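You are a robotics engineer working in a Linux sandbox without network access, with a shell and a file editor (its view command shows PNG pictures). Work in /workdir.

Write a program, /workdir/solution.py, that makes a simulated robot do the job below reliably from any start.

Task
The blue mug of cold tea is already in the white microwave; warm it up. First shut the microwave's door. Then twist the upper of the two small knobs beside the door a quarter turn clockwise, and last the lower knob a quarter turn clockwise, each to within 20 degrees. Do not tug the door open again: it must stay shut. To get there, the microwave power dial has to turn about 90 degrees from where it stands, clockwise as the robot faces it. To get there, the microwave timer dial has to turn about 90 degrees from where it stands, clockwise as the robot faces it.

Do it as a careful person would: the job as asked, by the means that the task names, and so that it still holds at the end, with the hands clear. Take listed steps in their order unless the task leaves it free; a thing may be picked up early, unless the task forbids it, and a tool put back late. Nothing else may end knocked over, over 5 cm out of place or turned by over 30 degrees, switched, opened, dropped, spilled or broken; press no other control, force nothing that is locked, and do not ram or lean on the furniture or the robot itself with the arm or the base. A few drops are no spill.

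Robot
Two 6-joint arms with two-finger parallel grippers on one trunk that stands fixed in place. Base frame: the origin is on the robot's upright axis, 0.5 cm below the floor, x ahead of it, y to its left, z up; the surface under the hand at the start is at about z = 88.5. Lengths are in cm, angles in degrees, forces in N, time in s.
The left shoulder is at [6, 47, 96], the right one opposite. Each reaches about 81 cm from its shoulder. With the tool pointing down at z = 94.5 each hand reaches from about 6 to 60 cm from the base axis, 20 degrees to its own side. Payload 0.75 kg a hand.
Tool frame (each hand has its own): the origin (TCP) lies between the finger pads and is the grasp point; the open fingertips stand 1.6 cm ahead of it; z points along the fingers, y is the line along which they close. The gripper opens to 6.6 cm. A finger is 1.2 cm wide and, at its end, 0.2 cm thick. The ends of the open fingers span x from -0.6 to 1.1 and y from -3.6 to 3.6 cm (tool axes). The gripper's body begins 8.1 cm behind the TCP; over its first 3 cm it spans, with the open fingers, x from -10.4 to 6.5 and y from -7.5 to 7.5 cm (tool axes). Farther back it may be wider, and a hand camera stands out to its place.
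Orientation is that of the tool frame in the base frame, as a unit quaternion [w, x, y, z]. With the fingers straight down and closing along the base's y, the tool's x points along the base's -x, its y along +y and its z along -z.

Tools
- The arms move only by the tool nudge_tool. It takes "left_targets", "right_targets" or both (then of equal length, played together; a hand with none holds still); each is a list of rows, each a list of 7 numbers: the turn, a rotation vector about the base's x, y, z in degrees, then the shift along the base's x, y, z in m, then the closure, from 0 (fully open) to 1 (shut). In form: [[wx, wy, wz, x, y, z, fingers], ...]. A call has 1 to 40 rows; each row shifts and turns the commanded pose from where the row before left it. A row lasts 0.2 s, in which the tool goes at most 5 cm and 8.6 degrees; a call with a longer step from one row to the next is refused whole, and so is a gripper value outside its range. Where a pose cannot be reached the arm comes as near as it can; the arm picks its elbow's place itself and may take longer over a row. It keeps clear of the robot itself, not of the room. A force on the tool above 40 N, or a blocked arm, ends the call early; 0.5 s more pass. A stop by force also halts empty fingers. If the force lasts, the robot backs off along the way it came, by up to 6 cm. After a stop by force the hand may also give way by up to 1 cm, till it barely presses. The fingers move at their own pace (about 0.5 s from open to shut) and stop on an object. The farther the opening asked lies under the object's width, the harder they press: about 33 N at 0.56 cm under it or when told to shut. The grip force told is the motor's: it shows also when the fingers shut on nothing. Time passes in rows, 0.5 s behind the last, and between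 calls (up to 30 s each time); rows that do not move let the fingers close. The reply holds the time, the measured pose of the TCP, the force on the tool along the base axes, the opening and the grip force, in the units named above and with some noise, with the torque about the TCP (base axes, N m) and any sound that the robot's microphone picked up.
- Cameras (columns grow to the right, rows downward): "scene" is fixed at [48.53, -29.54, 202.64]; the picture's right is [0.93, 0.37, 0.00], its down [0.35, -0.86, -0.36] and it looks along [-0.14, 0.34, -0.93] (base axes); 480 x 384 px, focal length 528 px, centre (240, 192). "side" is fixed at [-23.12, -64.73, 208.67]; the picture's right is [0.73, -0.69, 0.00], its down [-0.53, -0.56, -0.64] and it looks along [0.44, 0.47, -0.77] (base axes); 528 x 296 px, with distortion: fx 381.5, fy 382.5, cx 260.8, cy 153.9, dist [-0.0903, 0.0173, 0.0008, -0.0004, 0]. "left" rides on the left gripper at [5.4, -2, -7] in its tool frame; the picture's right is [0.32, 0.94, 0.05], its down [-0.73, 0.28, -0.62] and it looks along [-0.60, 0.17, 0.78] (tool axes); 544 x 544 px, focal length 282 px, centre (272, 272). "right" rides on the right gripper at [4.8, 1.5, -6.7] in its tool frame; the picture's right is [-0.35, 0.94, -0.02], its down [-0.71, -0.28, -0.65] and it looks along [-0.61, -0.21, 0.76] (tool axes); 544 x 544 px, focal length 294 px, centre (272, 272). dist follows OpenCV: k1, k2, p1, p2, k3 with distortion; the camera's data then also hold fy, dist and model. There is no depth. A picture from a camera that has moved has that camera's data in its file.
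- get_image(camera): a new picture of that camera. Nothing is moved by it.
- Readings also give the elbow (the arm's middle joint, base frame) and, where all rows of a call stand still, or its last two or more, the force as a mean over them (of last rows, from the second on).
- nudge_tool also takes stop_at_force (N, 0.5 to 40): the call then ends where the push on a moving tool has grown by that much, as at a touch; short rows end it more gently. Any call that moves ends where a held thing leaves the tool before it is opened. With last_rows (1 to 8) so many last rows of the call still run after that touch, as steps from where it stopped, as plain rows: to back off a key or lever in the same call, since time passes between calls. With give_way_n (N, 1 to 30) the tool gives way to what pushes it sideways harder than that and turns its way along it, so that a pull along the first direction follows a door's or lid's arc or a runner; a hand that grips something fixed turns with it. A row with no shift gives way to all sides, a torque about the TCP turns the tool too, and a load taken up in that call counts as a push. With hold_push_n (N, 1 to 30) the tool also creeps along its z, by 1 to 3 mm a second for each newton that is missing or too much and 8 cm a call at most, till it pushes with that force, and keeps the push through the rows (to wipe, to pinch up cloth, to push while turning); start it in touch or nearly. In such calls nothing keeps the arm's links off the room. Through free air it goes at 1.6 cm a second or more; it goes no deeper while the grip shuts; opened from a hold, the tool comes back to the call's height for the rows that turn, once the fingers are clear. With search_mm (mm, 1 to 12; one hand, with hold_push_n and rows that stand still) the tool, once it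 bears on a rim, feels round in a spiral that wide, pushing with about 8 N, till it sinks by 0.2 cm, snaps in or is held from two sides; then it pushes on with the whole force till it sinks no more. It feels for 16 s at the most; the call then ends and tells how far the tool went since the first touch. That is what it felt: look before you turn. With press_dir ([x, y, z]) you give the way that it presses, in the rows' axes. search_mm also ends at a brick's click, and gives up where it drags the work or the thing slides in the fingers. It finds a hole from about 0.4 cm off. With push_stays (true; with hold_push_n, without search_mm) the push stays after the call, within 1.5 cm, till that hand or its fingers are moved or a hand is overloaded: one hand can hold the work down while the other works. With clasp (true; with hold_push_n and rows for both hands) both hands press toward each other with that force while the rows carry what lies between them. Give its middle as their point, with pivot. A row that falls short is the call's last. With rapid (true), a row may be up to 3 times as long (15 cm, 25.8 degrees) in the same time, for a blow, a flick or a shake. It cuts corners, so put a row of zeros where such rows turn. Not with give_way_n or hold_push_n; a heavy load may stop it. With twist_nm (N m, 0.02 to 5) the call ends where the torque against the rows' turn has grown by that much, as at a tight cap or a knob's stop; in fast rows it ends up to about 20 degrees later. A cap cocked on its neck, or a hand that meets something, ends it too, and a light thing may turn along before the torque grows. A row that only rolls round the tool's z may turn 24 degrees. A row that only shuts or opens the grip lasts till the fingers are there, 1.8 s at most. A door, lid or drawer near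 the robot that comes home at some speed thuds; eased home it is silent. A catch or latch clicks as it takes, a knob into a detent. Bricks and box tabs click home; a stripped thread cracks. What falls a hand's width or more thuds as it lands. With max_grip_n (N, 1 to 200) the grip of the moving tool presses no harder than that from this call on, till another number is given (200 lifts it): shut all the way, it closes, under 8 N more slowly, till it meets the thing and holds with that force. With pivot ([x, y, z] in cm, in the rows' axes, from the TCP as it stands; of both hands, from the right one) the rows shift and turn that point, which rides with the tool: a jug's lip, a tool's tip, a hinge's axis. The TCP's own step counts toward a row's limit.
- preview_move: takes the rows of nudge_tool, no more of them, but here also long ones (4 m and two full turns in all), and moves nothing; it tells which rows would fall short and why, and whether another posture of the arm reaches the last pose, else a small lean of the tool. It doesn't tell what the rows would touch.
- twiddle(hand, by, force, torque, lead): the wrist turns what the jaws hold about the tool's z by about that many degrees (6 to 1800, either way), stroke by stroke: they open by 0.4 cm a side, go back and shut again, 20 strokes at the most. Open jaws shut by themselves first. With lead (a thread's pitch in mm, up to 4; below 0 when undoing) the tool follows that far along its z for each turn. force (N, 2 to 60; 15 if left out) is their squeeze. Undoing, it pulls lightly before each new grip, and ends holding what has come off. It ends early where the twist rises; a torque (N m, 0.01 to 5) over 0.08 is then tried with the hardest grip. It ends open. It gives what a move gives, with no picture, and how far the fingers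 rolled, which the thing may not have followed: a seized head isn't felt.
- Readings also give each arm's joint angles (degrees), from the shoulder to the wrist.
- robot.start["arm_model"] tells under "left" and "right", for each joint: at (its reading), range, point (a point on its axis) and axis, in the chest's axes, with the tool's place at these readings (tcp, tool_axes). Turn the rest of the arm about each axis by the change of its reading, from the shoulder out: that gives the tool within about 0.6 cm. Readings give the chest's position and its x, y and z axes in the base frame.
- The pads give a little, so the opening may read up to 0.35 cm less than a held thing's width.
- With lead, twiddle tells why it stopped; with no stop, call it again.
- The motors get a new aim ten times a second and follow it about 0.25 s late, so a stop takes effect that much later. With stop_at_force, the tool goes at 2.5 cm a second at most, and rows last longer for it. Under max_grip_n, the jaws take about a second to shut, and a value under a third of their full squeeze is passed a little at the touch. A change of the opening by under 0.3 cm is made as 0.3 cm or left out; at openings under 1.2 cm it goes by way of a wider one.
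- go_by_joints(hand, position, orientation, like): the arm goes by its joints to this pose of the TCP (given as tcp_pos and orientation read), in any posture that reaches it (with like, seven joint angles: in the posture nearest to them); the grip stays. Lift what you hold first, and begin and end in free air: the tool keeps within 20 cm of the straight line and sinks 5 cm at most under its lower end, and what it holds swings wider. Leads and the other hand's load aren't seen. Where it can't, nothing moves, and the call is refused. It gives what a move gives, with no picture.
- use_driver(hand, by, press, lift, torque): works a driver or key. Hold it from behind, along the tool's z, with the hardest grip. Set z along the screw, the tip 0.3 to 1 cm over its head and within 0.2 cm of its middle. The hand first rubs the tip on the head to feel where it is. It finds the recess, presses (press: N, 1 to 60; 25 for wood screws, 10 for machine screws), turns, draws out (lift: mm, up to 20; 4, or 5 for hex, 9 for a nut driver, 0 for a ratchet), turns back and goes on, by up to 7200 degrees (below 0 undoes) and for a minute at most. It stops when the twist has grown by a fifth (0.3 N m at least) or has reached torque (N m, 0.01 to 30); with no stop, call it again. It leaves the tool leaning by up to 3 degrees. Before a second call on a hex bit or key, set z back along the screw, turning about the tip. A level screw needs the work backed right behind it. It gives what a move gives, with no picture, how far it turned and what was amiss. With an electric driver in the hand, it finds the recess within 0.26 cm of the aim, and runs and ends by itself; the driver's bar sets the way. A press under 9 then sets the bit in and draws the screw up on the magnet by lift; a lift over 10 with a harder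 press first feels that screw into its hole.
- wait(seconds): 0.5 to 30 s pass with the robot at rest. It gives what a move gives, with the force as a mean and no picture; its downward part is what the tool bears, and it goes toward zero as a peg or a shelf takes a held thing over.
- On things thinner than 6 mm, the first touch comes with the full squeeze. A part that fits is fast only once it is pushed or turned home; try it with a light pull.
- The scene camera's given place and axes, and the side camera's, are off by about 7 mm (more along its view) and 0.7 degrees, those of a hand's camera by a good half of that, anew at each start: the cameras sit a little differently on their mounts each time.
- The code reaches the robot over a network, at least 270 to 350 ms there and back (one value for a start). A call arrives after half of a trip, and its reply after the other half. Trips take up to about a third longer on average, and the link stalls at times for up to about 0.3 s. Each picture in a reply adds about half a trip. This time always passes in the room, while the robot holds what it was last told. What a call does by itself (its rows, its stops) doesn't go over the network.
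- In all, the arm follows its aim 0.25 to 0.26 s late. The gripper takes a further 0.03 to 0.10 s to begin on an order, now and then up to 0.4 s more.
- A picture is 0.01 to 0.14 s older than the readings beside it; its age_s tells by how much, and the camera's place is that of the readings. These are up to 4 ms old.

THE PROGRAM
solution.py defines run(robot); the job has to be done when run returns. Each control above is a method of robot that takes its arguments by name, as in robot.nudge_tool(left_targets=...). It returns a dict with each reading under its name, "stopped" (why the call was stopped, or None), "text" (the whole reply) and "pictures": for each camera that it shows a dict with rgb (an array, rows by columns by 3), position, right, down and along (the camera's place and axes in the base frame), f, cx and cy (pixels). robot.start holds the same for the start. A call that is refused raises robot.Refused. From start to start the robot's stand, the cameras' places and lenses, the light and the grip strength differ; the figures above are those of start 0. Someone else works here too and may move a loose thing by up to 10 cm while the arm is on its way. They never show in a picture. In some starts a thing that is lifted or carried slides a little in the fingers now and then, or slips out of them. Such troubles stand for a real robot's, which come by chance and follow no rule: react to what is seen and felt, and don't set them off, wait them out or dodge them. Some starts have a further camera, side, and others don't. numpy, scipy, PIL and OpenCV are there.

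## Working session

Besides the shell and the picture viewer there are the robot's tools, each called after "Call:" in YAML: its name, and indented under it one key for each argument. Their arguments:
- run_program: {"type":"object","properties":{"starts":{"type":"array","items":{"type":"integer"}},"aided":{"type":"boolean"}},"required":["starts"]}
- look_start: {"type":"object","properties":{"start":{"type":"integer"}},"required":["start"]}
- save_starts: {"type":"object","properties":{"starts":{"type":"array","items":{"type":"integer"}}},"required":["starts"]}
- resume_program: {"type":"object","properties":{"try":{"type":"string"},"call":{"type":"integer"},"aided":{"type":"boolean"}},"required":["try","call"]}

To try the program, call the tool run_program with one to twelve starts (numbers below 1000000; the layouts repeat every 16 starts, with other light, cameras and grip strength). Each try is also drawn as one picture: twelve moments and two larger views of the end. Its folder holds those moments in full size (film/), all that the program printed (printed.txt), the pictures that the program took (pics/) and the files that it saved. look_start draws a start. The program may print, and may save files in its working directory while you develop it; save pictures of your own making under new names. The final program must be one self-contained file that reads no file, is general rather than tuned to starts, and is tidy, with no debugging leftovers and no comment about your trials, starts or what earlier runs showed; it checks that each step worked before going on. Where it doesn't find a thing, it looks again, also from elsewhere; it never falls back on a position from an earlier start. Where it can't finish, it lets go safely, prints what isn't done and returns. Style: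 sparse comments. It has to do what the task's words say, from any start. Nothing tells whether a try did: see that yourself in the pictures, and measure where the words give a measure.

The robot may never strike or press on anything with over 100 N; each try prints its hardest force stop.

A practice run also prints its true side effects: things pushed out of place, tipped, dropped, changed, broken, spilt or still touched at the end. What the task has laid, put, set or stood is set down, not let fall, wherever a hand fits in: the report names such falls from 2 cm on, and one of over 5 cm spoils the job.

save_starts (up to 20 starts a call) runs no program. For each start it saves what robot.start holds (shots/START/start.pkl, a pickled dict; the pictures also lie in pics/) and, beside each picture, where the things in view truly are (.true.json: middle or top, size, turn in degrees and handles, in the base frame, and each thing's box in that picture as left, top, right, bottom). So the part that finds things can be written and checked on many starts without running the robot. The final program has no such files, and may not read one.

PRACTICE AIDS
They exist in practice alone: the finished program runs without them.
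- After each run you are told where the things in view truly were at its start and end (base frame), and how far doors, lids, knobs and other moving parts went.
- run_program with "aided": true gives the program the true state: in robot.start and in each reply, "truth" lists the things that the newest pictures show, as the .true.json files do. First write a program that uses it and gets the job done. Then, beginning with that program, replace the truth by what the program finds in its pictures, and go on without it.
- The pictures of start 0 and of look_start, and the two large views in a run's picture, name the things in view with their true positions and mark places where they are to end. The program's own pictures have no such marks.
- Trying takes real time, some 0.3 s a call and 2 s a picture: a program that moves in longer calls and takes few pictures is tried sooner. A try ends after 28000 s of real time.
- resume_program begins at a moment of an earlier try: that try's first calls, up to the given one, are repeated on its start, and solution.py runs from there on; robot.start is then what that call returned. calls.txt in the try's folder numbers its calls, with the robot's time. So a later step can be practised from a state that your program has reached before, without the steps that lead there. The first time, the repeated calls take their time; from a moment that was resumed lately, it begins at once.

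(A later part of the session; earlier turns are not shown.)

Call:
run_program:
  starts: [200,201,202,203,204,205,206,207,208,209,210,211]

```text
start 200: the program ran to its end; ended at 162 s after 61 calls; force stops 0; side effects: none; picture: runs/017_start200/film.png
truly, at the start (base frame, cm): microwave door middle [44.2, 32.1, 103.2], turned to 96.7 degrees (shut 0.0, open 100.0); microwave power dial middle [56.6, -9.8, 108.5], turned to 0.0 degrees (shut 0.0, open 180.0); microwave timer dial middle [56.6, -9.8, 98.8], turned to -0.0 degrees (shut 0.0, open 300.0); muslin tea bundle middle [33.2, -48.6, 89.1]; muslin tea bundle middle [33.8, -41.6, 89.1]; herb brewer nozzle needle middle [54.8, -60.5, 102.9], slid to -0.0 (shut 0.0, open 0.3); tea mug middle [34.8, -67.1, 92.6], turned -166.0 degrees; herb brewer brew key middle [59.9, -66.9, 103.9], slid to -0.0 (shut 0.0, open 0.3)
truly, at the end (base frame, cm): microwave door middle [61.2, 12.8, 103.2], turned to -0.0 degrees (shut 0.0, open 100.0); microwave power dial middle [56.6, -9.8, 108.5], turned to 91.4 degrees (shut 0.0, open 180.0); microwave timer dial middle [56.6, -9.8, 98.8], turned to 84.7 degrees (shut 0.0, open 300.0)
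truly, parts that move: microwave door turns from 0 (shut) to 100 (open) degrees: 96.7 at the start, -0 to 96.7 on the way, -0 at the end; microwave power dial turns from 0 (shut) to 180 (open) degrees: 0 at the start, 0 to 91.4 on the way, 91.4 at the end; microwave timer dial turns from 0 (shut) to 300 (open) degrees: -0 at the start, -0 to 88.7 on the way, 84.7 at the end; herb brewer nozzle needle slides from 0 (shut) to 3 (open) mm: -0 at the start, -0 to -0 on the way, -0 at the end; herb brewer brew key slides from 0 (shut) to 3 (open) mm: -0 at the start, -0 to -0 on the way, -0 at the end; aroma diffuser power switch turns from -28 (shut) to 28 (open) degrees: -28 at the start, -28 to -28 on the way, -28 at the end; aroma diffuser lid turns from 0 (shut) to 98 (open) degrees: -0 at the start, -0 to -0 on the way, -0 at the end; microwave turntable turns from 0 (shut) to 90 (open) degrees: 0 at the start, 0 to 395 on the way, 395 at the end
The door is shut and both knobs have had their quarter turn.

start 201: the program ran to its end; ended at 156 s after 60 calls; force stops 1, the hardest at 40 N; side effects: none; picture: runs/017_start201/film.png
truly, at the start (base frame, cm): microwave door middle [50.3, 21.8, 102.7], turned to 55.8 degrees (shut 0.0, open 100.0); microwave power dial middle [59.3, -8.6, 108.0], turned to 0.0 degrees (shut 0.0, open 180.0); microwave timer dial middle [59.3, -8.6, 98.3], turned to -0.0 degrees (shut 0.0, open 300.0); tea mug middle [31.2, -57.4, 92.1], turned 116.0 degrees; muslin tea bundle middle [35.1, -46.9, 88.6]; muslin tea bundle middle [35.8, -40.0, 88.6]; herb brewer nozzle needle middle [56.4, -59.2, 102.4], slid to -0.0 (shut 0.0, open 0.3); herb brewer brew key middle [61.4, -65.8, 103.4], slid to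 -0.0 (shut 0.0, open 0.3); bar jug middle [37.4, -81.8, 94.6], turned -111.0 degrees; herb brewer lid middle [71.6, -60.8, 121.2], turned to -0.0 degrees (shut 0.0, open 98.0)
truly, at the end (base frame, cm): microwave door middle [64.4, 14.0, 102.7], turned to -0.0 degrees (shut 0.0, open 100.0); microwave power dial middle [59.3, -8.6, 108.0], turned to 90.3 degrees (shut 0.0, open 180.0); microwave timer dial middle [59.3, -8.6, 98.3], turned to 85.1 degrees (shut 0.0, open 300.0); muslin tea bundle middle [35.8, -40.0, 88.6]
truly, parts that move: microwave door turns from 0 (shut) to 100 (open) degrees: 55.8 at the start, -0 to 55.8 on the way, -0 at the end; microwave power dial turns from 0 (shut) to 180 (open) degrees: 0 at the start, 0 to 90.3 on the way, 90.3 at the end; microwave timer dial turns from 0 (shut) to 300 (open) degrees: -0 at the start, -0 to 88.8 on the way, 85.1 at the end; herb brewer nozzle needle slides from 0 (shut) to 3 (open) mm: -0 at the start, -0 to -0 on the way, -0 at the end; herb brewer brew key slides from 0 (shut) to 3 (open) mm: -0 at the start, -0 to -0 on the way, -0 at the end; herb brewer lid turns from 0 (shut) to 98 (open) degrees: -0 at the start, -0 to -0 on the way, -0 at the end; microwave turntable turns from 0 (shut) to 90 (open) degrees: 0 at the start, 0 to 386.8 on the way, 386.8 at the end
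The door is shut and both knobs have had their quarter turn.

start 202: the program ran to its end; ended at 160 s after 60 calls; force stops 0; side effects: none; picture: runs/017_start202/film.png
truly, at the start (base frame, cm): microwave door middle [46.7, 29.7, 102.4], turned to 75.1 degrees (shut 0.0, open 100.0); microwave power dial middle [62.8, -4.2, 107.8], turned to 0.0 degrees (shut 0.0, open 180.0); microwave timer dial middle [62.8, -4.2, 98.1], turned to -0.0 degrees (shut 0.0, open 300.0); muslin tea bundle middle [44.1, -45.5, 88.4]; tea mug middle [45.2, -57.2, 91.9], turned -143.0 degrees; muslin tea bundle middle [43.9, -38.5, 88.4]; herb brewer nozzle needle middle [67.0, -54.7, 102.1], slid to -0.0 (shut 0.0, open 0.3)
truly, at the end (base frame, cm): microwave door middle [64.8, 18.9, 102.4], turned to -0.0 degrees (shut 0.0, open 100.0); microwave power dial middle [62.8, -4.2, 107.8], turned to 94.0 degrees (shut 0.0, open 180.0); microwave timer dial middle [62.8, -4.2, 98.1], turned to 89.5 degrees (shut 0.0, open 300.0); muslin tea bundle middle [43.9, -38.5, 88.4]
truly, parts that move: microwave door turns from 0 (shut) to 100 (open) degrees: 75.1 at the start, -0 to 75.1 on the way, -0 at the end; microwave power dial turns from 0 (shut) to 180 (open) degrees: 0 at the start, 0 to 94 on the way, 94 at the end; microwave timer dial turns from 0 (shut) to 300 (open) degrees: -0 at the start, -0 to 93.4 on the way, 89.5 at the end; herb brewer nozzle needle slides from 0 (shut) to 3 (open) mm: -0 at the start, -0 to -0 on the way, -0 at the end; aroma diffuser power switch turns from -28 (shut) to 28 (open) degrees: -28 at the start, -28 to -28 on the way, -28 at the end; microwave turntable turns from 0 (shut) to 90 (open) degrees: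 0 at the start, 0 to 397.6 on the way, 397.6 at the end
The door is shut and both knobs have had their quarter turn.

start 203: the program ran to its end; ended at 161 s after 63 calls; force stops 0; side effects: none; picture: runs/017_start203/film.png
truly, at the start (base frame, cm): microwave door middle [44.8, 29.8, 102.5], turned to 79.1 degrees (shut 0.0, open 100.0); microwave power dial middle [59.7, -5.9, 107.9], turned to 0.0 degrees (shut 0.0, open 180.0); microwave timer dial middle [59.7, -5.9, 98.2], turned to -0.0 degrees (shut 0.0, open 300.0); muslin tea bundle middle [39.3, -39.3, 88.5]; aroma diffuser power switch middle [67.7, 49.9, 92.0], turned to -28.0 degrees (shut -28.0, open 28.0)
truly, at the end (base frame, cm): microwave door middle [62.7, 17.1, 102.5], turned to 0.0 degrees (shut 0.0, open 100.0); microwave power dial middle [59.7, -5.9, 107.9], turned to 89.3 degrees (shut 0.0, open 180.0); microwave timer dial middle [59.7, -5.9, 98.2], turned to 85.4 degrees (shut 0.0, open 300.0); muslin tea bundle middle [39.3, -39.3, 88.5]
truly, parts that move: microwave door turns from 0 (shut) to 100 (open) degrees: 79.1 at the start, 0 to 79.1 on the way, 0 at the end; microwave power dial turns from 0 (shut) to 180 (open) degrees: 0 at the start, 0 to 89.3 on the way, 89.3 at the end; microwave timer dial turns from 0 (shut) to 300 (open) degrees: -0 at the start, -0 to 89.3 on the way, 85.4 at the end; aroma diffuser power switch turns from -28 (shut) to 28 (open) degrees: -28 at the start, -28 to -28 on the way, -28 at the end; microwave turntable turns from 0 (shut) to 90 (open) degrees: 0 at the start, 0 to 392 on the way, 392 at the end
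The door is shut and both knobs have had their quarter turn.

start 204: the program ran to its end; ended at 171 s after 66 calls; force stops 0; side effects: none; picture: runs/017_start204/film.png
truly, at the start (base frame, cm): microwave door middle [48.1, 18.1, 102.6], turned to 50.0 degrees (shut 0.0, open 100.0); microwave power dial middle [56.9, -10.6, 108.0], turned to 0.0 degrees (shut 0.0, open 180.0); microwave timer dial middle [56.9, -10.6, 98.2], turned to -0.0 degrees (shut 0.0, open 300.0); muslin tea bundle middle [33.8, -49.7, 88.6]; muslin tea bundle middle [34.3, -42.7, 88.6]; tea mug middle [26.5, -65.3, 92.1], turned -147.0 degrees; herb brewer nozzle needle middle [55.5, -61.3, 102.3], slid to -0.0 (shut 0.0, open 0.3); herb brewer brew key middle [60.7, -67.7, 103.3], slid to -0.0 (shut 0.0, open 0.3); herb brewer lid middle [70.7, -62.5, 121.2], turned to -0.0 degrees (shut 0.0, open 98.0); bar jug middle [39.6, -85.1, 94.6], turned -144.0 degrees
truly, at the end (base frame, cm): microwave door middle [61.4, 12.0, 102.6], turned to -0.0 degrees (shut 0.0, open 100.0); microwave power dial middle [56.9, -10.6, 108.0], turned to 91.1 degrees (shut 0.0, open 180.0); microwave timer dial middle [56.9, -10.6, 98.2], turned to 86.2 degrees (shut 0.0, open 300.0)
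truly, parts that move: microwave door turns from 0 (shut) to 100 (open) degrees: 50 at the start, -0 to 50 on the way, -0 at the end; microwave power dial turns from 0 (shut) to 180 (open) degrees: 0 at the start, 0 to 91.1 on the way, 91.1 at the end; microwave timer dial turns from 0 (shut) to 300 (open) degrees: -0 at the start, -0 to 90 on the way, 86.2 at the end; herb brewer nozzle needle slides from 0 (shut) to 3 (open) mm: -0 at the start, -0 to -0 on the way, -0 at the end; herb brewer brew key slides from 0 (shut) to 3 (open) mm: -0 at the start, -0 to -0 on the way, -0 at the end; herb brewer lid turns from 0 (shut) to 98 (open) degrees: -0 at the start, -0 to -0 on the way, -0 at the end; microwave turntable turns from 0 (shut) to 90 (open) degrees: 0 at the start, 0 to 389.7 on the way, 389.7 at the end
The door is shut and both knobs have had their quarter turn.

start 205: the program ran to its end; ended at 158 s after 64 calls; force stops 0; side effects: none; picture: runs/017_start205/film.png
truly, at the start (base frame, cm): microwave door middle [46.6, 28.4, 104.0], turned to 78.0 degrees (shut 0.0, open 100.0); microwave power dial middle [58.5, -8.1, 109.3], turned to 0.0 degrees (shut 0.0, open 180.0); microwave timer dial middle [58.5, -8.1, 99.6], turned to -0.0 degrees (shut 0.0, open 300.0); muslin tea bundle middle [35.5, -39.8, 90.0]
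truly, at the end (base frame, cm): microwave door middle [63.4, 14.5, 104.0], turned to -0.0 degrees (shut 0.0, open 100.0); microwave power dial middle [58.5, -8.1, 109.3], turned to 90.2 degrees (shut 0.0, open 180.0); microwave timer dial middle [58.5, -8.1, 99.6], turned to 86.5 degrees (shut 0.0, open 300.0); muslin tea bundle middle [35.5, -39.8, 90.0]
truly, parts that move: microwave door turns from 0 (shut) to 100 (open) degrees: 78 at the start, -0 to 78 on the way, -0 at the end; microwave power dial turns from 0 (shut) to 180 (open) degrees: 0 at the start, 0 to 90.2 on the way, 90.2 at the end; microwave timer dial turns from 0 (shut) to 300 (open) degrees: -0 at the start, -0 to 90.2 on the way, 86.5 at the end; aroma diffuser power switch turns from -28 (shut) to 28 (open) degrees: -28 at the start, -28 to -28 on the way, -28 at the end; microwave turntable turns from 0 (shut) to 90 (open) degrees: 0 at the start, 0 to 381.5 on the way, 381.5 at the end
The door is shut and both knobs have had their quarter turn.

start 206: the program ran to its end; ended at 154 s after 62 calls; force stops 0; side effects: none; picture: runs/017_start206/film.png
truly, at the start (base frame, cm): microwave door middle [48.4, 24.8, 102.7], turned to 57.1 degrees (shut 0.0, open 100.0); microwave power dial middle [61.4, -4.5, 108.0], turned to 0.0 degrees (shut 0.0, open 180.0); microwave timer dial middle [61.4, -4.5, 98.3], turned to -0.0 degrees (shut 0.0, open 300.0); muslin tea bundle middle [42.4, -45.6, 88.6]; muslin tea bundle middle [42.2, -38.6, 88.6]; tea mug middle [47.3, -61.7, 92.1], turned 166.0 degrees; herb brewer nozzle needle middle [65.2, -55.1, 102.4], slid to -0.0 (shut 0.0, open 0.3); aroma diffuser power switch middle [67.4, 51.5, 92.1], turned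 to -28.0 degrees (shut -28.0, open 28.0); herb brewer brew key middle [70.9, -60.9, 103.4], slid to -0.0 (shut 0.0, open 0.3)
truly, at the end (base frame, cm): microwave door middle [63.6, 18.5, 102.7], turned to -0.0 degrees (shut 0.0, open 100.0); microwave power dial middle [61.4, -4.5, 108.0], turned to 90.2 degrees (shut 0.0, open 180.0); microwave timer dial middle [61.4, -4.5, 98.3], turned to 85.4 degrees (shut 0.0, open 300.0); muslin tea bundle middle [42.2, -38.6, 88.6]
truly, parts that move: microwave door turns from 0 (shut) to 100 (open) degrees: 57.1 at the start, -0 to 57.1 on the way, -0 at the end; microwave power dial turns from 0 (shut) to 180 (open) degrees: 0 at the start, 0 to 90.2 on the way, 90.2 at the end; microwave timer dial turns from 0 (shut) to 300 (open) degrees: -0 at the start, -0 to 89.3 on the way, 85.4 at the end; herb brewer nozzle needle slides from 0 (shut) to 3 (open) mm: -0 at the start, -0 to -0 on the way, -0 at the end; aroma diffuser power switch turns from -28 (shut) to 28 (open) degrees: -28 at the start, -28 to -28 on the way, -28 at the end; herb brewer brew key slides from 0 (shut) to 3 (open) mm: -0 at the start, -0 to -0 on the way, -0 at the end; microwave turntable turns from 0 (shut) to 90 (open) degrees: 0 at the start, 0 to 376.5 on the way, 376.5 at the end
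The door is shut and both knobs have had their quarter turn.

start 207: the program ran to its end; ended at 157 s after 59 calls; force stops 0; side effects: none; picture: runs/017_start207/film.png
truly, at the start (base frame, cm): microwave door middle [44.7, 33.8, 104.2], turned to 96.0 degrees (shut 0.0, open 100.0); microwave power dial middle [60.2, -6.9, 109.6], turned to 0.0 degrees (shut 0.0, open 180.0); microwave timer dial middle [60.2, -6.9, 99.9], turned to -0.0 degrees (shut 0.0, open 300.0); muslin tea bundle middle [39.8, -47.4, 90.2]; muslin tea bundle middle [39.8, -40.4, 90.2]; tea mug middle [37.6, -68.8, 93.7], turned -136.0 degrees; herb brewer nozzle needle middle [62.2, -57.6, 103.9], slid to -0.0 (shut 0.0, open 0.3); bar jug middle [40.1, -81.7, 96.2], turned -133.0 degrees; herb brewer brew key middle [67.7, -63.7, 104.9], slid to -0.0 (shut 0.0, open 0.3); aroma diffuser power switch middle [68.2, 48.8, 93.7], turned to -28.0 degrees (shut -28.0, open 28.0)
truly, at the end (base frame, cm): microwave door middle [63.2, 16.0, 104.2], turned to -0.0 degrees (shut 0.0, open 100.0); microwave power dial middle [60.2, -6.9, 109.6], turned to 89.9 degrees (shut 0.0, open 180.0); microwave timer dial middle [60.2, -6.9, 99.9], turned to 85.5 degrees (shut 0.0, open 300.0); muslin tea bundle middle [39.8, -40.4, 90.2]
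truly, parts that move: microwave door turns from 0 (shut) to 100 (open) degrees: 96 at the start, -0 to 96 on the way, -0 at the end; microwave power dial turns from 0 (shut) to 180 (open) degrees: 0 at the start, 0 to 89.9 on the way, 89.9 at the end; microwave timer dial turns from 0 (shut) to 300 (open) degrees: -0 at the start, -0 to 89.5 on the way, 85.5 at the end; herb brewer nozzle needle slides from 0 (shut) to 3 (open) mm: -0 at the start, -0 to -0 on the way, -0 at the end; herb brewer brew key slides from 0 (shut) to 3 (open) mm: -0 at the start, -0 to -0 on the way, -0 at the end; aroma diffuser power switch turns from -28 (shut) to 28 (open) degrees: -28 at the start, -28 to -28 on the way, -28 at the end; aroma diffuser lid turns from 0 (shut) to 98 (open) degrees: -0 at the start, -0 to -0 on the way, -0 at the end; microwave turntable turns from 0 (shut) to 90 (open) degrees: 0 at the start, 0 to 397.6 on the way, 397.6 at the end
The door is shut and both knobs have had their quarter turn.

start 208: the program ran to its end; ended at 155 s after 63 calls; force stops 0; side effects: none; picture: runs/017_start208/film.png
truly, at the start (base frame, cm): microwave door middle [46.0, 28.8, 103.8], turned to 86.7 degrees (shut 0.0, open 100.0); microwave power dial middle [60.3, -9.5, 109.2], turned to 0.0 degrees (shut 0.0, open 180.0); microwave timer dial middle [60.3, -9.5, 99.5], turned to -0.0 degrees (shut 0.0, open 300.0); muslin tea bundle middle [38.8, -49.4, 89.8]; tea mug middle [33.4, -62.0, 93.3], turned -164.0 degrees; muslin tea bundle middle [39.0, -42.4, 89.8]; herb brewer nozzle needle middle [60.9, -60.2, 103.5], slid to -0.0 (shut 0.0, open 0.3); bar jug middle [45.9, -81.7, 95.8], turned -64.0 degrees; herb brewer brew key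 middle [66.3, -66.4, 104.5], slid to -0.0 (shut 0.0, open 0.3)
truly, at the end (base frame, cm): microwave door middle [63.9, 13.4, 103.8], turned to -0.0 degrees (shut 0.0, open 100.0); microwave power dial middle [60.3, -9.5, 109.2], turned to 89.9 degrees (shut 0.0, open 180.0); microwave timer dial middle [60.3, -9.5, 99.5], turned to 85.5 degrees (shut 0.0, open 300.0)
truly, parts that move: microwave door turns from 0 (shut) to 100 (open) degrees: 86.7 at the start, -0 to 86.7 on the way, -0 at the end; microwave power dial turns from 0 (shut) to 180 (open) degrees: 0 at the start, 0 to 89.9 on the way, 89.9 at the end; microwave timer dial turns from 0 (shut) to 300 (open) degrees: -0 at the start, -0 to 89.2 on the way, 85.5 at the end; herb brewer nozzle needle slides from 0 (shut) to 3 (open) mm: -0 at the start, -0 to -0 on the way, -0 at the end; herb brewer brew key slides from 0 (shut) to 3 (open) mm: -0 at the start, -0 to -0 on the way, -0 at the end; aroma diffuser power switch turns from -28 (shut) to 28 (open) degrees: -28 at the start, -28 to -28 on the way, -28 at the end; microwave turntable turns from 0 (shut) to 90 (open) degrees: 0 at the start, 0 to 377.8 on the way, 377.8 at the end
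The door is shut and both knobs have had their quarter turn.

start 209: the program ran to its end; ended at 173 s after 66 calls; force stops 0; side effects: none; picture: runs/017_start209/film.png
truly, at the start (base frame, cm): microwave door middle [46.0, 37.5, 102.9], turned to 99.0 degrees (shut 0.0, open 100.0); microwave power dial middle [61.8, -4.0, 108.2], turned to 0.0 degrees (shut 0.0, open 180.0); microwave timer dial middle [61.8, -4.0, 98.5], turned to -0.0 degrees (shut 0.0, open 300.0); tea mug middle [39.8, -56.2, 92.3], turned -147.0 degrees; muslin tea bundle middle [41.7, -44.6, 88.9]; muslin tea bundle middle [41.7, -37.6, 88.9]; herb brewer nozzle needle middle [64.2, -54.6, 102.6], slid to -0.0 (shut 0.0, open 0.3); herb brewer brew key middle [69.8, -60.6, 103.6], slid to -0.0 (shut 0.0, open 0.3)
truly, at the end (base frame, cm): microwave door middle [64.6, 19.0, 102.9], turned to -0.0 degrees (shut 0.0, open 100.0); microwave power dial middle [61.8, -4.0, 108.2], turned to 90.8 degrees (shut 0.0, open 180.0); microwave timer dial middle [61.8, -4.0, 98.5], turned to 85.0 degrees (shut 0.0, open 300.0); muslin tea bundle middle [41.7, -37.6, 88.9]
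truly, parts that move: microwave door turns from 0 (shut) to 100 (open) degrees: 99 at the start, -0 to 99 on the way, -0 at the end; microwave power dial turns from 0 (shut) to 180 (open) degrees: 0 at the start, 0 to 90.8 on the way, 90.8 at the end; microwave timer dial turns from 0 (shut) to 300 (open) degrees: -0 at the start, -0 to 88.7 on the way, 85 at the end; herb brewer nozzle needle slides from 0 (shut) to 3 (open) mm: -0 at the start, -0 to -0 on the way, -0 at the end; herb brewer brew key slides from 0 (shut) to 3 (open) mm: -0 at the start, -0 to -0 on the way, -0 at the end; aroma diffuser lid turns from 0 (shut) to 98 (open) degrees: -0 at the start, -0 to -0 on the way, -0 at the end; microwave turntable turns from 0 (shut) to 90 (open) degrees: 0 at the start, 0 to 380.5 on the way, 380.5 at the end
The door is shut and both knobs have had their quarter turn.

start 210: the program ran to its end; ended at 159 s after 65 calls; force stops 0; side effects: none; picture: runs/017_start210/film.png
truly, at the start (base frame, cm): microwave door middle [43.4, 31.8, 102.7], turned to 77.9 degrees (shut 0.0, open 100.0); microwave power dial middle [58.7, -3.4, 108.1], turned to 0.0 degrees (shut 0.0, open 180.0); microwave timer dial middle [58.7, -3.4, 98.4], turned to -0.0 degrees (shut 0.0, open 300.0); tea mug middle [35.5, -58.8, 92.2], turned -143.0 degrees; muslin tea bundle middle [38.7, -44.1, 88.7]; muslin tea bundle middle [38.7, -37.1, 88.7]; herb brewer nozzle needle middle [61.3, -54.0, 102.4], slid to -0.0 (shut 0.0, open 0.3); bar jug middle [38.5, -79.1, 94.7], turned -120.0 degrees; herb brewer brew key middle [66.9, -60.0, 103.4], slid to -0.0 (shut 0.0, open 0.3)
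truly, at the end (base frame, cm): microwave door middle [61.4, 19.6, 102.7], turned to 0.0 degrees (shut 0.0, open 100.0); microwave power dial middle [58.7, -3.4, 108.1], turned to 91.1 degrees (shut 0.0, open 180.0); microwave timer dial middle [58.7, -3.4, 98.4], turned to 85.5 degrees (shut 0.0, open 300.0); muslin tea bundle middle [38.7, -37.1, 88.7]
truly, parts that move: microwave door turns from 0 (shut) to 100 (open) degrees: 77.9 at the start, 0 to 77.9 on the way, 0 at the end; microwave power dial turns from 0 (shut) to 180 (open) degrees: 0 at the start, 0 to 91.1 on the way, 91.1 at the end; microwave timer dial turns from 0 (shut) to 300 (open) degrees: -0 at the start, -0 to 89.4 on the way, 85.5 at the end; herb brewer nozzle needle slides from 0 (shut) to 3 (open) mm: -0 at the start, -0 to -0 on the way, -0 at the end; herb brewer brew key slides from 0 (shut) to 3 (open) mm: -0 at the start, -0 to -0 on the way, -0 at the end; microwave turntable turns from 0 (shut) to 90 (open) degrees: 0 at the start, 0 to 382.1 on the way, 382.1 at the end
The door is shut and both knobs have had their quarter turn.

start 211: the program ran to its end; ended at 162 s after 66 calls; force stops 2, the hardest at 40 N; side effects: none; picture: runs/017_start211/film.png
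truly, at the start (base frame, cm): microwave door middle [44.7, 22.5, 103.6], turned to 78.8 degrees (shut 0.0, open 100.0); microwave power dial middle [60.8, -12.5, 108.9], turned to 0.0 degrees (shut 0.0, open 180.0); microwave timer dial middle [60.8, -12.5, 99.2], turned to -0.0 degrees (shut 0.0, open 300.0); muslin tea bundle middle [41.7, -46.7, 89.5]
truly, at the end (base frame, cm): microwave door middle [63.0, 10.5, 103.6], turned to -0.0 degrees (shut 0.0, open 100.0); microwave power dial middle [60.8, -12.5, 108.9], turned to 90.3 degrees (shut 0.0, open 180.0); microwave timer dial middle [60.8, -12.5, 99.2], turned to 86.1 degrees (shut 0.0, open 300.0); muslin tea bundle middle [41.7, -46.7, 89.5]
truly, parts that move: microwave door turns from 0 (shut) to 100 (open) degrees: 78.8 at the start, -0 to 78.8 on the way, -0 at the end; microwave power dial turns from 0 (shut) to 180 (open) degrees: 0 at the start, 0 to 90.3 on the way, 90.3 at the end; microwave timer dial turns from 0 (shut) to 300 (open) degrees: -0 at the start, -0 to 89.9 on the way, 86.1 at the end; aroma diffuser power switch turns from -28 (shut) to 28 (open) degrees: -28 at the start, -28 to -28 on the way, -28 at the end; microwave turntable turns from 0 (shut) to 90 (open) degrees: 0 at the start, 0 to 381.5 on the way, 381.5 at the end
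The door is shut and both knobs have had their quarter turn.
```

```bash
cd /workdir; ls runs/017_start211; sed -n 20,34p runs/017_start211/calls.txt | cut -c1-220; echo; sed -n 20,27p runs/017_start201/calls.txt | cut -c1-220
```

```text
calls.txt
film
film.png
pics
printed.txt
solution.py
20 45.9 s nudge_tool
21 46.9 s nudge_tool
22 47.9 s nudge_tool
23 48.9 s nudge_tool
24 49.9 s nudge_tool
25 50.9 s nudge_tool
26 51.9 s nudge_tool
27 53.1 s nudge_tool
28 55.2 s nudge_tool
29 57.0 s nudge_tool
30 59.2 s nudge_tool
31 64.1 s nudge_tool
32 67.3 s nudge_tool
33 67.6 s get_image
34 78.2 s nudge_tool

20 44.7 s nudge_tool
21 45.7 s nudge_tool
22 46.7 s nudge_tool
23 48.0 s nudge_tool
24 50.3 s nudge_tool
25 55.2 s nudge_tool
26 58.4 s nudge_tool
27 58.8 s get_image
```

View /workdir/runs/017_start211/film.png

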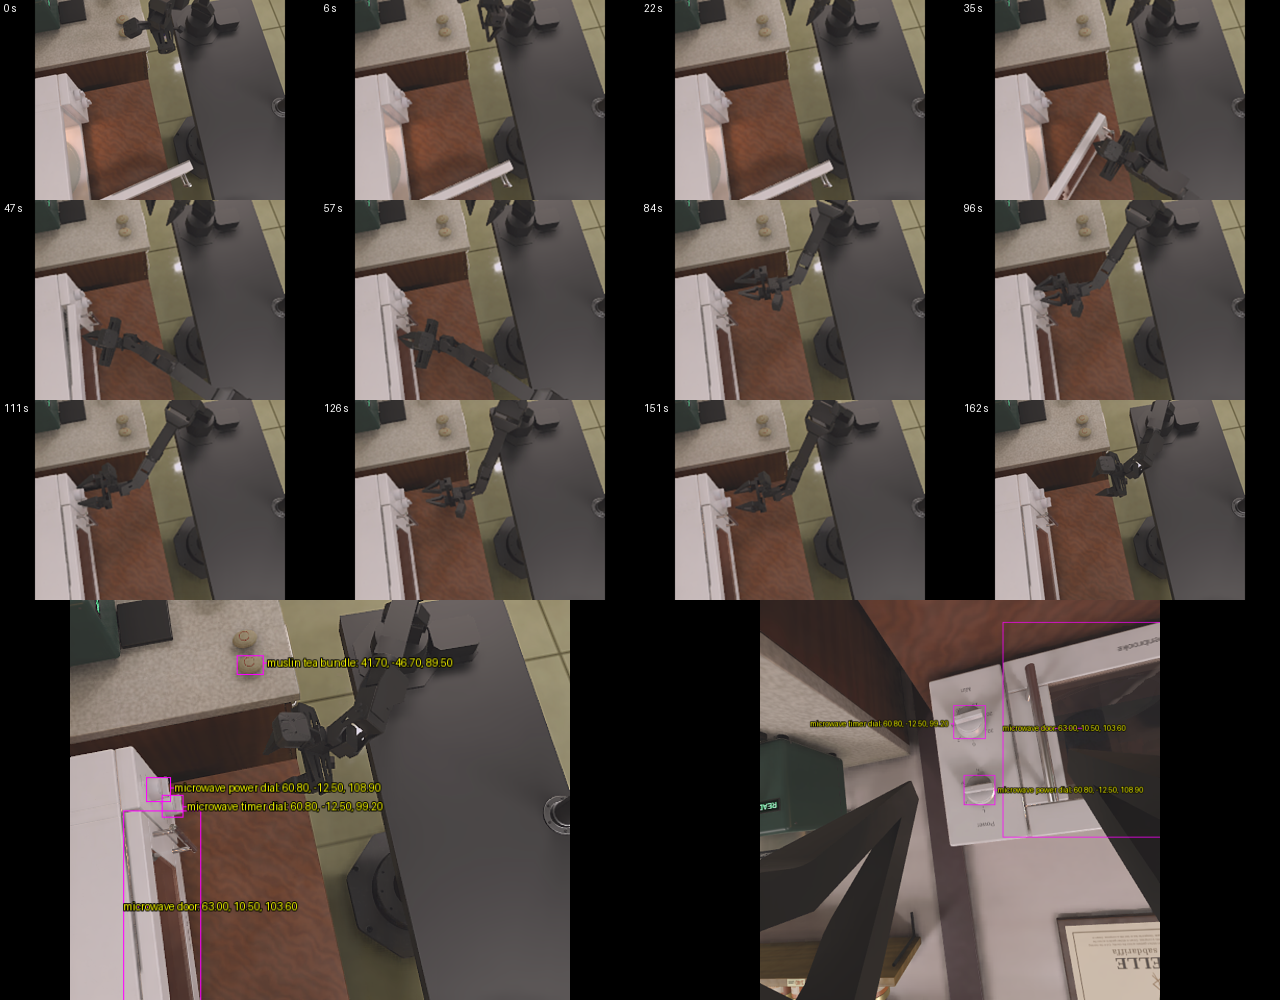

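Call:
run_program:
  starts: [40004,160005,320006,480007,640008,777784,800003,912345,123457,555551,999994,31414]

```text
start 40004: the program ran to its end; ended at 160 s after 63 calls; force stops 0; side effects: none; picture: runs/018_start40004/film.png
truly, at the start (base frame, cm): microwave door middle [45.5, 25.4, 103.1], turned to 70.9 degrees (shut 0.0, open 100.0); microwave power dial middle [57.7, -8.7, 108.5], turned to 0.0 degrees (shut 0.0, open 180.0); microwave timer dial middle [57.7, -8.7, 98.7], turned to -0.0 degrees (shut 0.0, open 300.0); muslin tea bundle middle [35.4, -40.9, 89.1]
truly, at the end (base frame, cm): microwave door middle [62.0, 14.0, 103.1], turned to -0.0 degrees (shut 0.0, open 100.0); microwave power dial middle [57.7, -8.7, 108.5], turned to 91.0 degrees (shut 0.0, open 180.0); microwave timer dial middle [57.7, -8.7, 98.7], turned to 86.2 degrees (shut 0.0, open 300.0); muslin tea bundle middle [35.4, -40.9, 89.1]
truly, parts that move: microwave door turns from 0 (shut) to 100 (open) degrees: 70.9 at the start, -0 to 70.9 on the way, -0 at the end; microwave power dial turns from 0 (shut) to 180 (open) degrees: 0 at the start, 0 to 91 on the way, 91 at the end; microwave timer dial turns from 0 (shut) to 300 (open) degrees: -0 at the start, -0 to 90.1 on the way, 86.2 at the end; aroma diffuser power switch turns from -28 (shut) to 28 (open) degrees: -28 at the start, -28 to -28 on the way, -28 at the end; microwave turntable turns from 0 (shut) to 90 (open) degrees: 0 at the start, 0 to 394.7 on the way, 394.7 at the end
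The door is shut and both knobs have had their quarter turn.

start 160005: the program ran to its end; ended at 164 s after 62 calls; force stops 0; side effects: none; picture: runs/018_start160005/film.png
truly, at the start (base frame, cm): microwave door middle [48.5, 28.3, 104.1], turned to 77.7 degrees (shut 0.0, open 100.0); microwave power dial middle [62.7, -7.2, 109.4], turned to 0.0 degrees (shut 0.0, open 180.0); microwave timer dial middle [62.7, -7.2, 99.7], turned to -0.0 degrees (shut 0.0, open 300.0); muslin tea bundle middle [41.4, -47.3, 90.0]; muslin tea bundle middle [41.6, -40.3, 90.0]; tea mug middle [37.2, -65.9, 93.5], turned 153.0 degrees; herb brewer nozzle needle middle [63.6, -57.9, 103.8], slid to -0.0 (shut 0.0, open 0.3); bar jug middle [47.5, -79.1, 96.0], turned -79.0 degrees; herb brewer brew key middle [69.1, -64.1, 104.8], slid to -0.0 (shut 0.0, open 0.3)
truly, at the end (base frame, cm): microwave door middle [66.1, 15.7, 104.1], turned to -0.0 degrees (shut 0.0, open 100.0); microwave power dial middle [62.7, -7.2, 109.4], turned to 90.4 degrees (shut 0.0, open 180.0); microwave timer dial middle [62.7, -7.2, 99.7], turned to 86.1 degrees (shut 0.0, open 300.0); muslin tea bundle middle [41.6, -40.3, 90.0]
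truly, parts that move: microwave door turns from 0 (shut) to 100 (open) degrees: 77.7 at the start, -0 to 77.7 on the way, -0 at the end; microwave power dial turns from 0 (shut) to 180 (open) degrees: 0 at the start, 0 to 90.6 on the way, 90.4 at the end; microwave timer dial turns from 0 (shut) to 300 (open) degrees: -0 at the start, -0 to 90.1 on the way, 86.1 at the end; herb brewer nozzle needle slides from 0 (shut) to 3 (open) mm: -0 at the start, -0 to -0 on the way, -0 at the end; herb brewer brew key slides from 0 (shut) to 3 (open) mm: -0 at the start, -0 to -0 on the way, -0 at the end; aroma diffuser power switch turns from -28 (shut) to 28 (open) degrees: -28 at the start, -28 to -28 on the way, -28 at the end; microwave turntable turns from 0 (shut) to 90 (open) degrees: 0 at the start, 0 to 395.3 on the way, 395.3 at the end
The door is shut and both knobs have had their quarter turn.

start 320006: the program ran to its end; ended at 161 s after 66 calls; force stops 0; side effects: none; picture: runs/018_start320006/film.png
truly, at the start (base frame, cm): microwave door middle [37.6, 18.9, 103.9], turned to 67.2 degrees (shut 0.0, open 100.0); microwave power dial middle [55.2, -11.5, 109.3], turned to 0.0 degrees (shut 0.0, open 180.0); microwave timer dial middle [55.2, -11.5, 99.6], turned to -0.0 degrees (shut 0.0, open 300.0); aroma diffuser power switch middle [56.1, 44.9, 93.4], turned to -28.0 degrees (shut -28.0, open 28.0); aroma diffuser lid middle [65.8, 51.5, 105.5], turned to -0.0 degrees (shut 0.0, open 98.0); aroma diffuser middle [66.0, 51.6, 96.8], turned -83.0 degrees
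truly, at the end (base frame, cm): microwave door middle [55.3, 11.7, 103.9], turned to -0.0 degrees (shut 0.0, open 100.0); microwave power dial middle [55.2, -11.5, 109.3], turned to 90.2 degrees (shut 0.0, open 180.0); microwave timer dial middle [55.2, -11.5, 99.6], turned to 86.4 degrees (shut 0.0, open 300.0); muslin tea bundle middle [39.1, -47.2, 89.9]; aroma diffuser lid middle [65.8, 51.5, 105.5], turned to -0.0 degrees (shut 0.0, open 98.0)
truly, parts that move: microwave door turns from 0 (shut) to 100 (open) degrees: 67.2 at the start, -0 to 67.2 on the way, -0 at the end; microwave power dial turns from 0 (shut) to 180 (open) degrees: 0 at the start, 0 to 90.2 on the way, 90.2 at the end; microwave timer dial turns from 0 (shut) to 300 (open) degrees: -0 at the start, -0 to 90.3 on the way, 86.4 at the end; aroma diffuser power switch turns from -28 (shut) to 28 (open) degrees: -28 at the start, -28 to -28 on the way, -28 at the end; aroma diffuser lid turns from 0 (shut) to 98 (open) degrees: -0 at the start, -0 to -0 on the way, -0 at the end; microwave turntable turns from 0 (shut) to 90 (open) degrees: 0 at the start, 0 to 394.3 on the way, 394.3 at the end
The door is shut and both knobs have had their quarter turn.

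start 480007: the program ran to its end; ended at 162 s after 64 calls; force stops 0; side effects: none; picture: runs/018_start480007/film.png
truly, at the start (base frame, cm): microwave door middle [40.0, 33.8, 103.3], turned to 73.3 degrees (shut 0.0, open 100.0); microwave power dial middle [56.4, 0.7, 108.6], turned to 0.0 degrees (shut 0.0, open 180.0); microwave timer dial middle [56.4, 0.7, 98.9], turned to -0.0 degrees (shut 0.0, open 300.0); tea mug middle [41.2, -52.7, 92.7], turned 128.0 degrees; muslin tea bundle middle [38.4, -40.9, 89.2]; muslin tea bundle middle [38.1, -33.9, 89.2]; herb brewer nozzle needle middle [61.4, -49.8, 103.0], slid to -0.0 (shut 0.0, open 0.3); herb brewer brew key middle [67.3, -55.5, 104.0], slid to -0.0 (shut 0.0, open 0.3); bar jug middle [46.2, -81.3, 95.2], turned -83.0 degrees
truly, at the end (base frame, cm): microwave door middle [58.0, 23.8, 103.3], turned to -0.0 degrees (shut 0.0, open 100.0); microwave power dial middle [56.4, 0.7, 108.6], turned to 91.3 degrees (shut 0.0, open 180.0); microwave timer dial middle [56.4, 0.7, 98.9], turned to 85.1 degrees (shut 0.0, open 300.0); muslin tea bundle middle [38.1, -33.9, 89.2]
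truly, parts that move: microwave door turns from 0 (shut) to 100 (open) degrees: 73.3 at the start, -0 to 73.3 on the way, -0 at the end; microwave power dial turns from 0 (shut) to 180 (open) degrees: 0 at the start, 0 to 91.3 on the way, 91.3 at the end; microwave timer dial turns from 0 (shut) to 300 (open) degrees: -0 at the start, -0 to 89.2 on the way, 85.1 at the end; herb brewer nozzle needle slides from 0 (shut) to 3 (open) mm: -0 at the start, -0 to -0 on the way, -0 at the end; herb brewer brew key slides from 0 (shut) to 3 (open) mm: -0 at the start, -0 to -0 on the way, -0 at the end; microwave turntable turns from 0 (shut) to 90 (open) degrees: 0 at the start, 0 to 394 on the way, 394 at the end
The door is shut and both knobs have had their quarter turn.

start 640008: the program ran to its end; ended at 154 s after 60 calls; force stops 0; side effects: none; picture: runs/018_start640008/film.png
truly, at the start (base frame, cm): microwave door middle [44.2, 32.1, 103.2], turned to 96.7 degrees (shut 0.0, open 100.0); microwave power dial middle [56.6, -9.8, 108.5], turned to 0.0 degrees (shut 0.0, open 180.0); microwave timer dial middle [56.6, -9.8, 98.8], turned to -0.0 degrees (shut 0.0, open 300.0); muslin tea bundle middle [33.8, -41.7, 89.1]
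truly, at the end (base frame, cm): microwave door middle [61.2, 12.8, 103.2], turned to -0.0 degrees (shut 0.0, open 100.0); microwave power dial middle [56.6, -9.8, 108.5], turned to 91.1 degrees (shut 0.0, open 180.0); microwave timer dial middle [56.6, -9.8, 98.8], turned to 85.7 degrees (shut 0.0, open 300.0); muslin tea bundle middle [33.8, -41.7, 89.1]
truly, parts that move: microwave door turns from 0 (shut) to 100 (open) degrees: 96.7 at the start, -0 to 96.7 on the way, -0 at the end; microwave power dial turns from 0 (shut) to 180 (open) degrees: 0 at the start, 0 to 91.1 on the way, 91.1 at the end; microwave timer dial turns from 0 (shut) to 300 (open) degrees: -0 at the start, -0 to 89.6 on the way, 85.7 at the end; aroma diffuser power switch turns from -28 (shut) to 28 (open) degrees: -28 at the start, -28 to -28 on the way, -28 at the end; aroma diffuser lid turns from 0 (shut) to 98 (open) degrees: -0 at the start, -0 to -0 on the way, -0 at the end; microwave turntable turns from 0 (shut) to 90 (open) degrees: 0 at the start, 0 to 388.1 on the way, 388.1 at the end
The door is shut and both knobs have had their quarter turn.

start 777784: the program ran to its end; ended at 159 s after 60 calls; force stops 0; side effects: none; picture: runs/018_start777784/film.png
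truly, at the start (base frame, cm): microwave door middle [44.2, 32.1, 103.2], turned to 96.7 degrees (shut 0.0, open 100.0); microwave power dial middle [56.6, -9.8, 108.5], turned to 0.0 degrees (shut 0.0, open 180.0); microwave timer dial middle [56.6, -9.8, 98.8], turned to -0.0 degrees (shut 0.0, open 300.0); muslin tea bundle middle [33.2, -48.6, 89.1]; muslin tea bundle middle [33.8, -41.6, 89.1]; herb brewer nozzle needle middle [54.8, -60.5, 102.9], slid to -0.0 (shut 0.0, open 0.3); tea mug middle [34.8, -67.1, 92.6], turned -166.0 degrees; herb brewer brew key middle [59.9, -66.9, 103.9], slid to -0.0 (shut 0.0, open 0.3)
truly, at the end (base frame, cm): microwave door middle [61.2, 12.8, 103.2], turned to -0.0 degrees (shut 0.0, open 100.0); microwave power dial middle [56.6, -9.8, 108.5], turned to 91.2 degrees (shut 0.0, open 180.0); microwave timer dial middle [56.6, -9.8, 98.8], turned to 85.3 degrees (shut 0.0, open 300.0); muslin tea bundle middle [33.8, -41.6, 89.1]
truly, parts that move: microwave door turns from 0 (shut) to 100 (open) degrees: 96.7 at the start, -0 to 96.7 on the way, -0 at the end; microwave power dial turns from 0 (shut) to 180 (open) degrees: 0 at the start, 0 to 91.2 on the way, 91.2 at the end; microwave timer dial turns from 0 (shut) to 300 (open) degrees: -0 at the start, -0 to 89.3 on the way, 85.3 at the end; herb brewer nozzle needle slides from 0 (shut) to 3 (open) mm: -0 at the start, -0 to -0 on the way, -0 at the end; herb brewer brew key slides from 0 (shut) to 3 (open) mm: -0 at the start, -0 to -0 on the way, -0 at the end; aroma diffuser power switch turns from -28 (shut) to 28 (open) degrees: -28 at the start, -28 to -28 on the way, -28 at the end; aroma diffuser lid turns from 0 (shut) to 98 (open) degrees: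 -0 at the start, -0 to -0 on the way, -0 at the end; microwave turntable turns from 0 (shut) to 90 (open) degrees: 0 at the start, 0 to 398.6 on the way, 398.6 at the end
The door is shut and both knobs have had their quarter turn.

start 800003: the program ran to its end; ended at 156 s after 60 calls; force stops 0; side effects: none; picture: runs/018_start800003/film.png
truly, at the start (base frame, cm): microwave door middle [44.7, 22.5, 103.6], turned to 78.8 degrees (shut 0.0, open 100.0); microwave power dial middle [60.8, -12.5, 108.9], turned to 0.0 degrees (shut 0.0, open 180.0); microwave timer dial middle [60.8, -12.5, 99.2], turned to -0.0 degrees (shut 0.0, open 300.0); muslin tea bundle middle [41.7, -46.7, 89.5]
truly, at the end (base frame, cm): microwave door middle [63.0, 10.5, 103.6], turned to -0.0 degrees (shut 0.0, open 100.0); microwave power dial middle [60.8, -12.5, 108.9], turned to 91.3 degrees (shut 0.0, open 180.0); microwave timer dial middle [60.8, -12.5, 99.2], turned to 85.7 degrees (shut 0.0, open 300.0); muslin tea bundle middle [41.7, -46.7, 89.5]
truly, parts that move: microwave door turns from 0 (shut) to 100 (open) degrees: 78.8 at the start, -0 to 78.8 on the way, -0 at the end; microwave power dial turns from 0 (shut) to 180 (open) degrees: 0 at the start, 0 to 91.3 on the way, 91.3 at the end; microwave timer dial turns from 0 (shut) to 300 (open) degrees: -0 at the start, -0 to 89.7 on the way, 85.7 at the end; aroma diffuser power switch turns from -28 (shut) to 28 (open) degrees: -28 at the start, -28 to -28 on the way, -28 at the end; microwave turntable turns from 0 (shut) to 90 (open) degrees: 0 at the start, 0 to 390.1 on the way, 390.1 at the end
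The door is shut and both knobs have had their quarter turn.

start 912345: the program ran to its end; ended at 158 s after 60 calls; force stops 0; side effects: none; picture: runs/018_start912345/film.png
truly, at the start (base frame, cm): microwave door middle [50.3, 21.8, 102.7], turned to 55.8 degrees (shut 0.0, open 100.0); microwave power dial middle [59.3, -8.6, 108.0], turned to 0.0 degrees (shut 0.0, open 180.0); microwave timer dial middle [59.3, -8.6, 98.3], turned to -0.0 degrees (shut 0.0, open 300.0); muslin tea bundle middle [35.8, -40.0, 88.6]
truly, at the end (base frame, cm): microwave door middle [64.4, 14.0, 102.7], turned to -0.0 degrees (shut 0.0, open 100.0); microwave power dial middle [59.3, -8.6, 108.0], turned to 90.4 degrees (shut 0.0, open 180.0); microwave timer dial middle [59.3, -8.6, 98.3], turned to 84.4 degrees (shut 0.0, open 300.0); muslin tea bundle middle [35.8, -40.0, 88.6]
truly, parts that move: microwave door turns from 0 (shut) to 100 (open) degrees: 55.8 at the start, -0 to 55.8 on the way, -0 at the end; microwave power dial turns from 0 (shut) to 180 (open) degrees: 0 at the start, 0 to 90.4 on the way, 90.4 at the end; microwave timer dial turns from 0 (shut) to 300 (open) degrees: -0 at the start, -0 to 88.5 on the way, 84.4 at the end; microwave turntable turns from 0 (shut) to 90 (open) degrees: 0 at the start, 0 to 395 on the way, 395 at the end
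The door is shut and both knobs have had their quarter turn.

start 123457: the program ran to its end; ended at 176 s after 67 calls; force stops 0; side effects: none; picture: runs/018_start123457/film.png
truly, at the start (base frame, cm): microwave door middle [46.0, 37.5, 102.9], turned to 99.0 degrees (shut 0.0, open 100.0); microwave power dial middle [61.8, -4.0, 108.2], turned to 0.0 degrees (shut 0.0, open 180.0); microwave timer dial middle [61.8, -4.0, 98.5], turned to -0.0 degrees (shut 0.0, open 300.0); tea mug middle [39.8, -56.2, 92.3], turned -147.0 degrees; muslin tea bundle middle [41.7, -44.6, 88.9]; muslin tea bundle middle [41.7, -37.6, 88.9]; herb brewer nozzle needle middle [64.2, -54.6, 102.6], slid to -0.0 (shut 0.0, open 0.3); herb brewer brew key middle [69.8, -60.6, 103.6], slid to -0.0 (shut 0.0, open 0.3)
truly, at the end (base frame, cm): microwave door middle [64.6, 19.0, 102.9], turned to -0.0 degrees (shut 0.0, open 100.0); microwave power dial middle [61.8, -4.0, 108.2], turned to 90.6 degrees (shut 0.0, open 180.0); microwave timer dial middle [61.8, -4.0, 98.5], turned to 85.8 degrees (shut 0.0, open 300.0)
truly, parts that move: microwave door turns from 0 (shut) to 100 (open) degrees: 99 at the start, -0 to 99 on the way, -0 at the end; microwave power dial turns from 0 (shut) to 180 (open) degrees: 0 at the start, 0 to 90.6 on the way, 90.6 at the end; microwave timer dial turns from 0 (shut) to 300 (open) degrees: -0 at the start, -0 to 89.6 on the way, 85.8 at the end; herb brewer nozzle needle slides from 0 (shut) to 3 (open) mm: -0 at the start, -0 to -0 on the way, -0 at the end; herb brewer brew key slides from 0 (shut) to 3 (open) mm: -0 at the start, -0 to -0 on the way, -0 at the end; aroma diffuser lid turns from 0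 (shut) to 98 (open) degrees: -0 at the start, -0 to -0 on the way, -0 at the end; microwave turntable turns from 0 (shut) to 90 (open) degrees: 0 at the start, 0 to 387.1 on the way, 387.1 at the end
The door is shut and both knobs have had their quarter turn.

start 555551: the program ran to its end; ended at 157 s after 59 calls; force stops 0; side effects: none; picture: runs/018_start555551/film.png
truly, at the start (base frame, cm): microwave door middle [44.7, 33.8, 104.2], turned to 96.0 degrees (shut 0.0, open 100.0); microwave power dial middle [60.2, -6.9, 109.6], turned to 0.0 degrees (shut 0.0, open 180.0); microwave timer dial middle [60.2, -6.9, 99.9], turned to -0.0 degrees (shut 0.0, open 300.0); muslin tea bundle middle [39.8, -47.4, 90.2]; muslin tea bundle middle [39.8, -40.4, 90.2]; tea mug middle [37.6, -68.8, 93.7], turned -136.0 degrees; herb brewer nozzle needle middle [62.2, -57.6, 103.9], slid to -0.0 (shut 0.0, open 0.3); bar jug middle [40.1, -81.7, 96.2], turned -133.0 degrees; herb brewer brew key middle [67.7, -63.7, 104.9], slid to -0.0 (shut 0.0, open 0.3); aroma diffuser power switch middle [68.2, 48.8, 93.7], turned to -28.0 degrees (shut -28.0, open 28.0)
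truly, at the end (base frame, cm): microwave door middle [63.2, 16.0, 104.2], turned to -0.0 degrees (shut 0.0, open 100.0); microwave power dial middle [60.2, -6.9, 109.6], turned to 90.3 degrees (shut 0.0, open 180.0); microwave timer dial middle [60.2, -6.9, 99.9], turned to 85.3 degrees (shut 0.0, open 300.0)
truly, parts that move: microwave door turns from 0 (shut) to 100 (open) degrees: 96 at the start, -0 to 96 on the way, -0 at the end; microwave power dial turns from 0 (shut) to 180 (open) degrees: 0 at the start, 0 to 90.3 on the way, 90.3 at the end; microwave timer dial turns from 0 (shut) to 300 (open) degrees: -0 at the start, -0 to 89.3 on the way, 85.3 at the end; herb brewer nozzle needle slides from 0 (shut) to 3 (open) mm: -0 at the start, -0 to -0 on the way, -0 at the end; herb brewer brew key slides from 0 (shut) to 3 (open) mm: -0 at the start, -0 to -0 on the way, -0 at the end; aroma diffuser power switch turns from -28 (shut) to 28 (open) degrees: -28 at the start, -28 to -28 on the way, -28 at the end; aroma diffuser lid turns from 0 (shut) to 98 (open) degrees: -0 at the start, -0 to -0 on the way, -0 at the end; microwave turntable turns from 0 (shut) to 90 (open) degrees: 0 at the start, 0 to 392.4 on the way, 392.4 at the end
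The door is shut and both knobs have had their quarter turn.

start 999994: the program ran to its end; ended at 155 s after 60 calls; force stops 0; side effects: none; picture: runs/018_start999994/film.png
truly, at the start (base frame, cm): microwave door middle [46.7, 29.7, 102.4], turned to 75.1 degrees (shut 0.0, open 100.0); microwave power dial middle [62.8, -4.2, 107.8], turned to 0.0 degrees (shut 0.0, open 180.0); microwave timer dial middle [62.8, -4.2, 98.1], turned to -0.0 degrees (shut 0.0, open 300.0); muslin tea bundle middle [43.9, -38.5, 88.4]
truly, at the end (base frame, cm): microwave door middle [64.8, 18.9, 102.4], turned to -0.0 degrees (shut 0.0, open 100.0); microwave power dial middle [62.8, -4.2, 107.8], turned to 93.7 degrees (shut 0.0, open 180.0); microwave timer dial middle [62.8, -4.2, 98.1], turned to 89.0 degrees (shut 0.0, open 300.0); muslin tea bundle middle [43.9, -38.5, 88.4]
truly, parts that move: microwave door turns from 0 (shut) to 100 (open) degrees: 75.1 at the start, -0 to 75.1 on the way, -0 at the end; microwave power dial turns from 0 (shut) to 180 (open) degrees: 0 at the start, 0 to 93.7 on the way, 93.7 at the end; microwave timer dial turns from 0 (shut) to 300 (open) degrees: -0 at the start, -0 to 92.8 on the way, 89 at the end; microwave turntable turns from 0 (shut) to 90 (open) degrees: 0 at the start, 0 to 384.4 on the way, 384.4 at the end
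The door is shut and both knobs have had their quarter turn.

start 31414: the program ran to its end; ended at 160 s after 64 calls; force stops 0; side effects: none; picture: runs/018_start31414/film.png
truly, at the start (base frame, cm): microwave door middle [37.7, 18.9, 103.9], turned to 67.2 degrees (shut 0.0, open 100.0); microwave power dial middle [55.2, -11.5, 109.3], turned to 0.0 degrees (shut 0.0, open 180.0); microwave timer dial middle [55.2, -11.5, 99.6], turned to -0.0 degrees (shut 0.0, open 300.0); aroma diffuser power switch middle [56.2, 44.9, 93.4], turned to -28.0 degrees (shut -28.0, open 28.0); aroma diffuser lid middle [65.8, 51.5, 105.5], turned to -0.0 degrees (shut 0.0, open 98.0); aroma diffuser middle [66.0, 51.5, 96.8], turned -83.0 degrees
truly, at the end (base frame, cm): microwave door middle [55.3, 11.7, 103.9], turned to -0.0 degrees (shut 0.0, open 100.0); microwave power dial middle [55.2, -11.5, 109.3], turned to 91.0 degrees (shut 0.0, open 180.0); microwave timer dial middle [55.2, -11.5, 99.6], turned to 85.3 degrees (shut 0.0, open 300.0); muslin tea bundle middle [39.1, -47.2, 89.9]; aroma diffuser lid middle [65.8, 51.5, 105.5], turned to -0.0 degrees (shut 0.0, open 98.0)
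truly, parts that move: microwave door turns from 0 (shut) to 100 (open) degrees: 67.2 at the start, -0 to 67.2 on the way, -0 at the end; microwave power dial turns from 0 (shut) to 180 (open) degrees: 0 at the start, 0 to 91 on the way, 91 at the end; microwave timer dial turns from 0 (shut) to 300 (open) degrees: -0 at the start, -0 to 89.4 on the way, 85.3 at the end; aroma diffuser power switch turns from -28 (shut) to 28 (open) degrees: -28 at the start, -28 to -28 on the way, -28 at the end; aroma diffuser lid turns from 0 (shut) to 98 (open) degrees: -0 at the start, -0 to -0 on the way, -0 at the end; microwave turntable turns from 0 (shut) to 90 (open) degrees: 0 at the start, 0 to 398.6 on the way, 398.6 at the end
The door is shut and both knobs have had their quarter turn.
```

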